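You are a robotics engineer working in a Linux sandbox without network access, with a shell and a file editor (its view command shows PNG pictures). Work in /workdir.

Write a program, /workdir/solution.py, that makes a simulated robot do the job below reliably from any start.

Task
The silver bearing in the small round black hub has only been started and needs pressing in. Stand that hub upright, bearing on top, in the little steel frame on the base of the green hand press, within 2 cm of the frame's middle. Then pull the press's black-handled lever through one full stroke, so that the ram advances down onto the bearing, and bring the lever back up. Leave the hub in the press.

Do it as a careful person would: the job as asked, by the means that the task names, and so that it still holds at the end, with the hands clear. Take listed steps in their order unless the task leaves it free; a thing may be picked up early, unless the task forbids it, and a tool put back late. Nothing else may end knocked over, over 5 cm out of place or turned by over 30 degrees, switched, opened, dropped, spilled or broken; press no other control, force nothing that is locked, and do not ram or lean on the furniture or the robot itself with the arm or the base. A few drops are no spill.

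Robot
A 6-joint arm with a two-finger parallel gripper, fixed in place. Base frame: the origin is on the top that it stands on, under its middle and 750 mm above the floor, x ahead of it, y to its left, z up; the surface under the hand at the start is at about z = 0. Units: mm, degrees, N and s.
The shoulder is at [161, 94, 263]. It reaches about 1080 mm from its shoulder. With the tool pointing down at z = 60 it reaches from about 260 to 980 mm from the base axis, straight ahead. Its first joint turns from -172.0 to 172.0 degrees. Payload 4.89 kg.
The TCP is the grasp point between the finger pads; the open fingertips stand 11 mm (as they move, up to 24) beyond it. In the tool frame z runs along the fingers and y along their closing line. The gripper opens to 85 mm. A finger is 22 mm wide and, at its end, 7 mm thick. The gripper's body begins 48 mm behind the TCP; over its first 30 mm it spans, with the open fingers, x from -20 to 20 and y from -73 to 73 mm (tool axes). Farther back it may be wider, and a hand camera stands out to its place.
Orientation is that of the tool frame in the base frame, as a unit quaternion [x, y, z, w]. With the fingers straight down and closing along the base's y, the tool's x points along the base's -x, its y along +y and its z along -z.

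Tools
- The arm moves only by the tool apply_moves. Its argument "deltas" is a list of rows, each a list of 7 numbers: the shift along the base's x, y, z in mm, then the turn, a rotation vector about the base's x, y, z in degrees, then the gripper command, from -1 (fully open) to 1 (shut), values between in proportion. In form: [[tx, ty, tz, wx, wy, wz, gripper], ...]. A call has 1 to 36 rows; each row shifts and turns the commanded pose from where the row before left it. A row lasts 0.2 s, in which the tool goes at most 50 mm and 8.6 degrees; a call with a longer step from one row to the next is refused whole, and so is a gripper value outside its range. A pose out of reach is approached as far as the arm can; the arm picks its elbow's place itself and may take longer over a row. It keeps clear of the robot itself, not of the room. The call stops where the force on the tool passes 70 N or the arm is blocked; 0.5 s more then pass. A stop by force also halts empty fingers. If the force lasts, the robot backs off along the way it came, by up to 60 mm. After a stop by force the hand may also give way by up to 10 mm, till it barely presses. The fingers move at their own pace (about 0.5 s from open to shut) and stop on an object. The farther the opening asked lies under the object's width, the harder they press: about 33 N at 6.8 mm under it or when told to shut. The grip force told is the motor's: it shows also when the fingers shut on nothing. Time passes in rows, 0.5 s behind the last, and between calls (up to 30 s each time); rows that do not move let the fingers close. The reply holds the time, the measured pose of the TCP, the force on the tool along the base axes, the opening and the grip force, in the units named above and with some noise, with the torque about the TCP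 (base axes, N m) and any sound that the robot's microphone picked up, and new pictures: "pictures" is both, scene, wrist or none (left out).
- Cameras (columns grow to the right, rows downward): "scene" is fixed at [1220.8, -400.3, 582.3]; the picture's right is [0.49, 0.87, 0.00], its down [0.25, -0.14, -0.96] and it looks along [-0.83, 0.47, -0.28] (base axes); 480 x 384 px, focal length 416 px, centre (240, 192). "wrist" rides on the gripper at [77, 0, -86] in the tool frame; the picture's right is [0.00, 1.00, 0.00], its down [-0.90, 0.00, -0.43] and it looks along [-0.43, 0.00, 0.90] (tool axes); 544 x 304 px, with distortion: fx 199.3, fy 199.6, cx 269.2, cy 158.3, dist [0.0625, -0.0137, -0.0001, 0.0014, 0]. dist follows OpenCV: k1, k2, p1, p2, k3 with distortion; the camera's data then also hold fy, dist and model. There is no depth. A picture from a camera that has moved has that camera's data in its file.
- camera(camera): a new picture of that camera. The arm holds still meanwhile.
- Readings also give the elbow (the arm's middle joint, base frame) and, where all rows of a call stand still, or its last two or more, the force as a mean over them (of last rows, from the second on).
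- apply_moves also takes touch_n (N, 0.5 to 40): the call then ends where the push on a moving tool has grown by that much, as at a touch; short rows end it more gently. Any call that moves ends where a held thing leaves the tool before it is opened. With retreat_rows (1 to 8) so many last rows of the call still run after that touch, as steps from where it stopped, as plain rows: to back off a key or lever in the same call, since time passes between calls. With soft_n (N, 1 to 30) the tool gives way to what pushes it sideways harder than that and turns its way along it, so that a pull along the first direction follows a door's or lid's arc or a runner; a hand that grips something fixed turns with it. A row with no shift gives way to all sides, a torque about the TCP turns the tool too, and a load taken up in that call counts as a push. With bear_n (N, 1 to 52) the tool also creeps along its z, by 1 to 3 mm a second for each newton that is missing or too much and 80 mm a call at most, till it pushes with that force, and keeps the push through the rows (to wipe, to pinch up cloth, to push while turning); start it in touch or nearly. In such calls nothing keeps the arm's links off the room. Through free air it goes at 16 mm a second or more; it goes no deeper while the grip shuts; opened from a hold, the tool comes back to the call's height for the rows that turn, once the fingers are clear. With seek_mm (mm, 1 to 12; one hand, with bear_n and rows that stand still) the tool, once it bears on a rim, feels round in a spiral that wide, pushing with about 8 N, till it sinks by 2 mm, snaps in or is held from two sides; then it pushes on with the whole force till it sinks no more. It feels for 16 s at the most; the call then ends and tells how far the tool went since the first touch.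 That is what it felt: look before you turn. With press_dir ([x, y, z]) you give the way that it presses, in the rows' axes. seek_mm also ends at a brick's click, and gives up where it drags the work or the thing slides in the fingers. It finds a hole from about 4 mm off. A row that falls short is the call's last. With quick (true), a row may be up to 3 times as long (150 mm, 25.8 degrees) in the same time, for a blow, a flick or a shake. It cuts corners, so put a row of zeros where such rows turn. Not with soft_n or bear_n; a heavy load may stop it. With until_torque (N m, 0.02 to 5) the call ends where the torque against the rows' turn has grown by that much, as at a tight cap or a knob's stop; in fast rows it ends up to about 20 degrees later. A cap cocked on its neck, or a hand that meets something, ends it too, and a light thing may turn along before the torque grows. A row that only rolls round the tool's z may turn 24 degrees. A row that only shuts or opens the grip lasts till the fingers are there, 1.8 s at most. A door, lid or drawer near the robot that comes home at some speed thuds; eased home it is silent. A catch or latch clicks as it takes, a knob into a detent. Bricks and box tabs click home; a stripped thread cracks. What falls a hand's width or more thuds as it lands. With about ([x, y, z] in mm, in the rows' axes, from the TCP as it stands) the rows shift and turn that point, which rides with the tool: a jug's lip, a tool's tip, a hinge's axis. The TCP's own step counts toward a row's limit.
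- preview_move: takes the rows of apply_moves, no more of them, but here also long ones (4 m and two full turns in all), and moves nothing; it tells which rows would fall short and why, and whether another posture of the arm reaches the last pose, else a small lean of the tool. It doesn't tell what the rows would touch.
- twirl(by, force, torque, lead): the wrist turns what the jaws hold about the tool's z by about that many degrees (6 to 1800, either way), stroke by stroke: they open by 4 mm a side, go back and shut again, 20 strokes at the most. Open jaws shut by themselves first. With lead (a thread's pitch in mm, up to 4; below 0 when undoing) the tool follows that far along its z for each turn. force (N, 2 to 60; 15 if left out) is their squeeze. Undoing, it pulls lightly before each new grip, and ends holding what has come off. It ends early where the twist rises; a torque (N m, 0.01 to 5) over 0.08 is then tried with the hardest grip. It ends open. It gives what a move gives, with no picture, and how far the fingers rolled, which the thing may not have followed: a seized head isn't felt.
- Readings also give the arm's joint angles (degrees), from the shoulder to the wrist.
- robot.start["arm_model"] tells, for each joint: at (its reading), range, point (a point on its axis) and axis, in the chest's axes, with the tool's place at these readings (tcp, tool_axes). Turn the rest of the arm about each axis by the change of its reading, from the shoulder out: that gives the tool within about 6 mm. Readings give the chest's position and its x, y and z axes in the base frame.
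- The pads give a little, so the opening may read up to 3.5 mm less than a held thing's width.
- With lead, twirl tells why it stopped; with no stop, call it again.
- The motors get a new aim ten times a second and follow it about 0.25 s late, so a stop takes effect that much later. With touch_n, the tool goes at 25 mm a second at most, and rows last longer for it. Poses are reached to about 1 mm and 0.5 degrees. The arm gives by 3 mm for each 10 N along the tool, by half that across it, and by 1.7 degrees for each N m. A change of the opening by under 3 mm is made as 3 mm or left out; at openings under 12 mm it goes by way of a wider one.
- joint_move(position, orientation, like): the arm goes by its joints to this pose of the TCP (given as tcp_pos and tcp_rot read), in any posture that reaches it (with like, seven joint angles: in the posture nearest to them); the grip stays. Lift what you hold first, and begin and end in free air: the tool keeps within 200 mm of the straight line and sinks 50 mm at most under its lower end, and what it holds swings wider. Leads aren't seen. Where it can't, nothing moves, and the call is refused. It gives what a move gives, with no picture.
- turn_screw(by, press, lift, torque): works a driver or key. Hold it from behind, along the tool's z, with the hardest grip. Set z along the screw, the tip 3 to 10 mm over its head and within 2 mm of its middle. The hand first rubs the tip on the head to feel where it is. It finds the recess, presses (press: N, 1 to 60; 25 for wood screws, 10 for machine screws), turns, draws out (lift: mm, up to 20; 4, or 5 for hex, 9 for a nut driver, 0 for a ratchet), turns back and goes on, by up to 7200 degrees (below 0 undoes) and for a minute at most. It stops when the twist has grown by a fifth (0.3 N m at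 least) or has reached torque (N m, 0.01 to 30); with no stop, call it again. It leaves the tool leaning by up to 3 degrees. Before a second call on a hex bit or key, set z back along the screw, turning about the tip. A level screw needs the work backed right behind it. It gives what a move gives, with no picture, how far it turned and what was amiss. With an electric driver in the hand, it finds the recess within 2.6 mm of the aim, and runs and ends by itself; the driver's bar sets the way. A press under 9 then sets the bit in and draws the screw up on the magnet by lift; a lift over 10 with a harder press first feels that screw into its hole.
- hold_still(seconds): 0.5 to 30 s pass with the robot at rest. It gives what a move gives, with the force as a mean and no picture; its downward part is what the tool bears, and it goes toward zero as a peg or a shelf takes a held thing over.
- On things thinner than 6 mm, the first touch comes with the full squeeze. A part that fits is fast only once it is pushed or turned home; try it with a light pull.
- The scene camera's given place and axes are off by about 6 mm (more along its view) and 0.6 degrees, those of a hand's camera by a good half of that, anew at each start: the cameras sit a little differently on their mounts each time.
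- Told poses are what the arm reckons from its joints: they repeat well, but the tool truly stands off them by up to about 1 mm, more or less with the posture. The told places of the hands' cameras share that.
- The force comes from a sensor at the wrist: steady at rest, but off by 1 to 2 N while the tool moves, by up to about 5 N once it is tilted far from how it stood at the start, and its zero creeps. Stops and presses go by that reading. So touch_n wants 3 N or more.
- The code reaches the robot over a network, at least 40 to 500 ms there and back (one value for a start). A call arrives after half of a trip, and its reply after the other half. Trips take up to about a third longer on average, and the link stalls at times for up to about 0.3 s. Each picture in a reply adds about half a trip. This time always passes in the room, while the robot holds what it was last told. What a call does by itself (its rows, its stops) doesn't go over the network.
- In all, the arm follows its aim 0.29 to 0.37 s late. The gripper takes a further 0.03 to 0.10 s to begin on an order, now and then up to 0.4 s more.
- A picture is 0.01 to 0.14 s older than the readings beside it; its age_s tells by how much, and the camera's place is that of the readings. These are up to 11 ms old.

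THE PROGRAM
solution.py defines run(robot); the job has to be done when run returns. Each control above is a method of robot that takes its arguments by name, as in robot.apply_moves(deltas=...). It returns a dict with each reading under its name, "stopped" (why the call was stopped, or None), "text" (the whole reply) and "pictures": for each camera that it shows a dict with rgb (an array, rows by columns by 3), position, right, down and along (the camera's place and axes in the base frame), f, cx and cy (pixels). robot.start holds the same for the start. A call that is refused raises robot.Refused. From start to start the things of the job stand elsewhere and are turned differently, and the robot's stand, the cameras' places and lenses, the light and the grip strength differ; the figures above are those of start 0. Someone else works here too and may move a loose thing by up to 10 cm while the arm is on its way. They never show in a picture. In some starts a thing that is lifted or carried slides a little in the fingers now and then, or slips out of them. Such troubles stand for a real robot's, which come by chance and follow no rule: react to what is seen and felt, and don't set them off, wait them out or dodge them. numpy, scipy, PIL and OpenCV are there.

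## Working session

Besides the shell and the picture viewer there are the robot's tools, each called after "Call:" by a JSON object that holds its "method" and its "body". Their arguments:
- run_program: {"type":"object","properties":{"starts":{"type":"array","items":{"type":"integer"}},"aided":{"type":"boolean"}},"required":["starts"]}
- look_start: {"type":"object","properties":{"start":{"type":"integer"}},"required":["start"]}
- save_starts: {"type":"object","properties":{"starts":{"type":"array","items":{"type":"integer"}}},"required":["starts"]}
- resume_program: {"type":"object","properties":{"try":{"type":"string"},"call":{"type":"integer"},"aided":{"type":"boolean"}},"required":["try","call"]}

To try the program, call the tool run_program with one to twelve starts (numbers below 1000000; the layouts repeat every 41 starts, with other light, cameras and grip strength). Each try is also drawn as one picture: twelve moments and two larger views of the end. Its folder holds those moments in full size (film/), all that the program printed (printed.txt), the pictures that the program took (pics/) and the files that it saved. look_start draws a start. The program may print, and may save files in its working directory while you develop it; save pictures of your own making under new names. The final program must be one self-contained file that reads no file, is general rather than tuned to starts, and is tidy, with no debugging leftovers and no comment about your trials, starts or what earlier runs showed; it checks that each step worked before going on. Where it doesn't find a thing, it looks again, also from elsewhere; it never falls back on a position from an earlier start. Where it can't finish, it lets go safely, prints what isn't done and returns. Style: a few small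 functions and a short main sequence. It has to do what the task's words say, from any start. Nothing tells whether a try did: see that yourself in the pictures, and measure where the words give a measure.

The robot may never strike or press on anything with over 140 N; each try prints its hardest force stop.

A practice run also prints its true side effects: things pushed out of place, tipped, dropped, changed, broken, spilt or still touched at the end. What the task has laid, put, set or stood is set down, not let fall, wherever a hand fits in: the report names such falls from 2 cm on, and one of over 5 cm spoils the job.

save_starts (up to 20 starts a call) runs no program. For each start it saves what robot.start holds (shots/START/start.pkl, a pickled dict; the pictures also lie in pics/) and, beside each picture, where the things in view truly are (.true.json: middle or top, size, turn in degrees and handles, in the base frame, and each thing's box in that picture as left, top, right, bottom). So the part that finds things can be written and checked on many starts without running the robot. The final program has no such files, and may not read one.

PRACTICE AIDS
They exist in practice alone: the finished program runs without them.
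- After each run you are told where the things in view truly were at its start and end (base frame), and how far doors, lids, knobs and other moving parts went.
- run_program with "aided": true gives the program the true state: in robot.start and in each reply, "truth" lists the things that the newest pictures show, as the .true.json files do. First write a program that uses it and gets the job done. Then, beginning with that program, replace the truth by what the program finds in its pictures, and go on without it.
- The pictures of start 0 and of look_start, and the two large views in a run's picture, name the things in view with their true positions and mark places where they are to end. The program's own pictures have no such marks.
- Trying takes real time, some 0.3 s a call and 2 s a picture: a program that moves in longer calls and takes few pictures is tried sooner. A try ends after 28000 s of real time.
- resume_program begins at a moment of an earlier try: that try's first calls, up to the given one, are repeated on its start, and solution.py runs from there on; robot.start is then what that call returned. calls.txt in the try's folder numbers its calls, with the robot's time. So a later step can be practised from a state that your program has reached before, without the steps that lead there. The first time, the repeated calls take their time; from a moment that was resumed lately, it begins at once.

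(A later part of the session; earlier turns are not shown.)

View /workdir/tmp/missed.png

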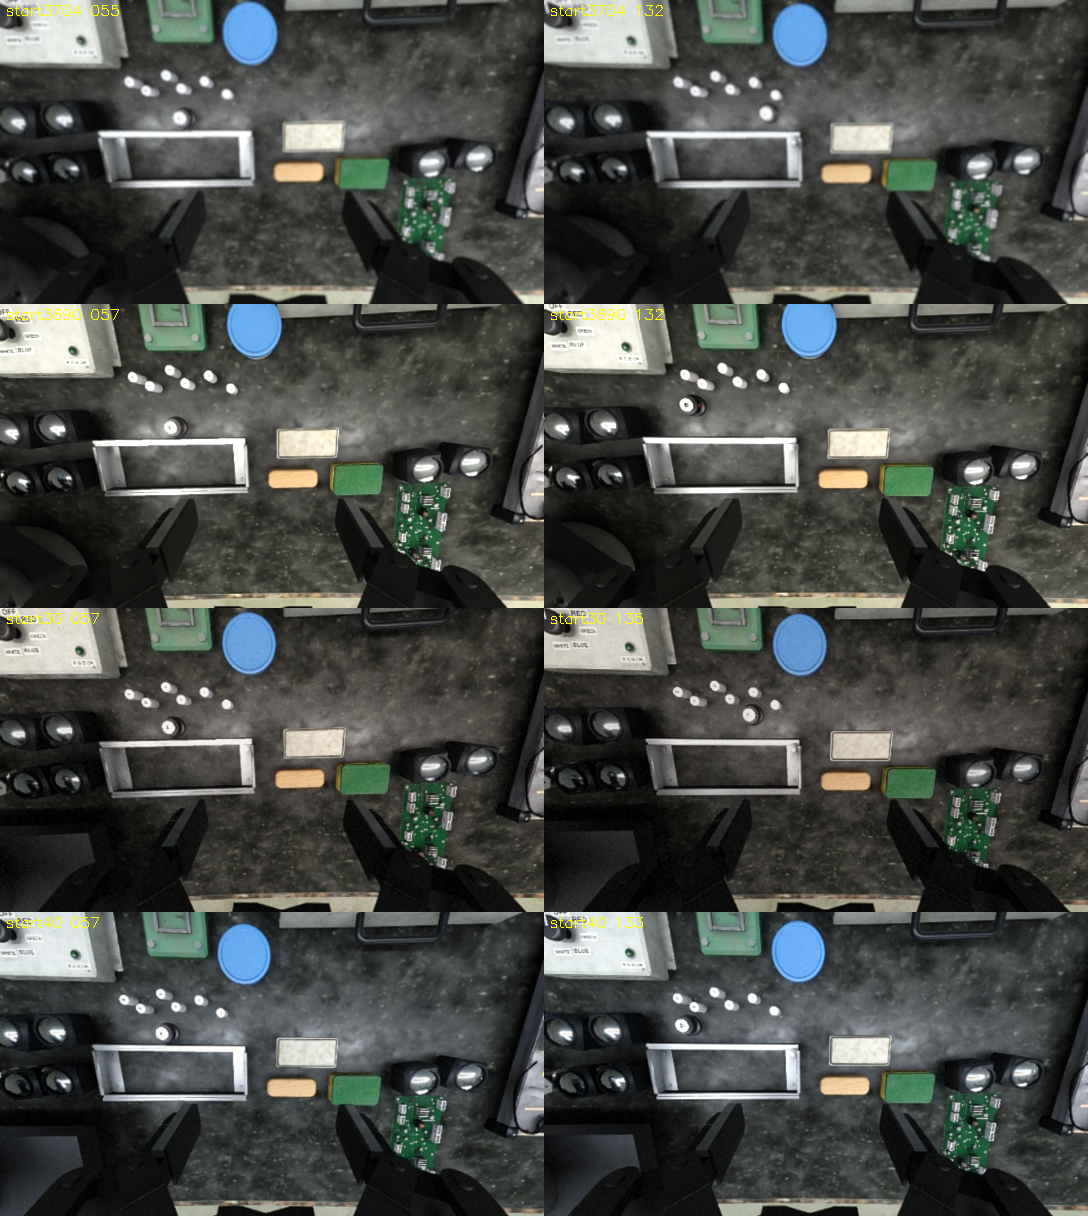

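```bash
cd /workdir && cmp solution.py runs/027_start3717/solution.py && cmp solution.py runs/024_start30/solution.py && echo "identical to the tested file"; grep -H Setback runs/024_*/printed.txt runs/027_*/printed.txt; cat runs/024_*/printed.txt runs/027_*/printed.txt | grep -c '^Done'
```

```text
identical to the tested file
runs/024_start30/printed.txt:Setback: the fingers did not close on the hub's boss.
runs/024_start37/printed.txt:Setback: the fingers lost their hold.
runs/024_start40/printed.txt:Setback: the hub is not where it was seen.
runs/027_start3690/printed.txt:Setback: the hub is not where it was seen.
runs/027_start3702/printed.txt:Setback: there is no room on the bench to change the grip.
runs/027_start3704/printed.txt:Setback: the fingers did not close on the hub's boss.
22
```

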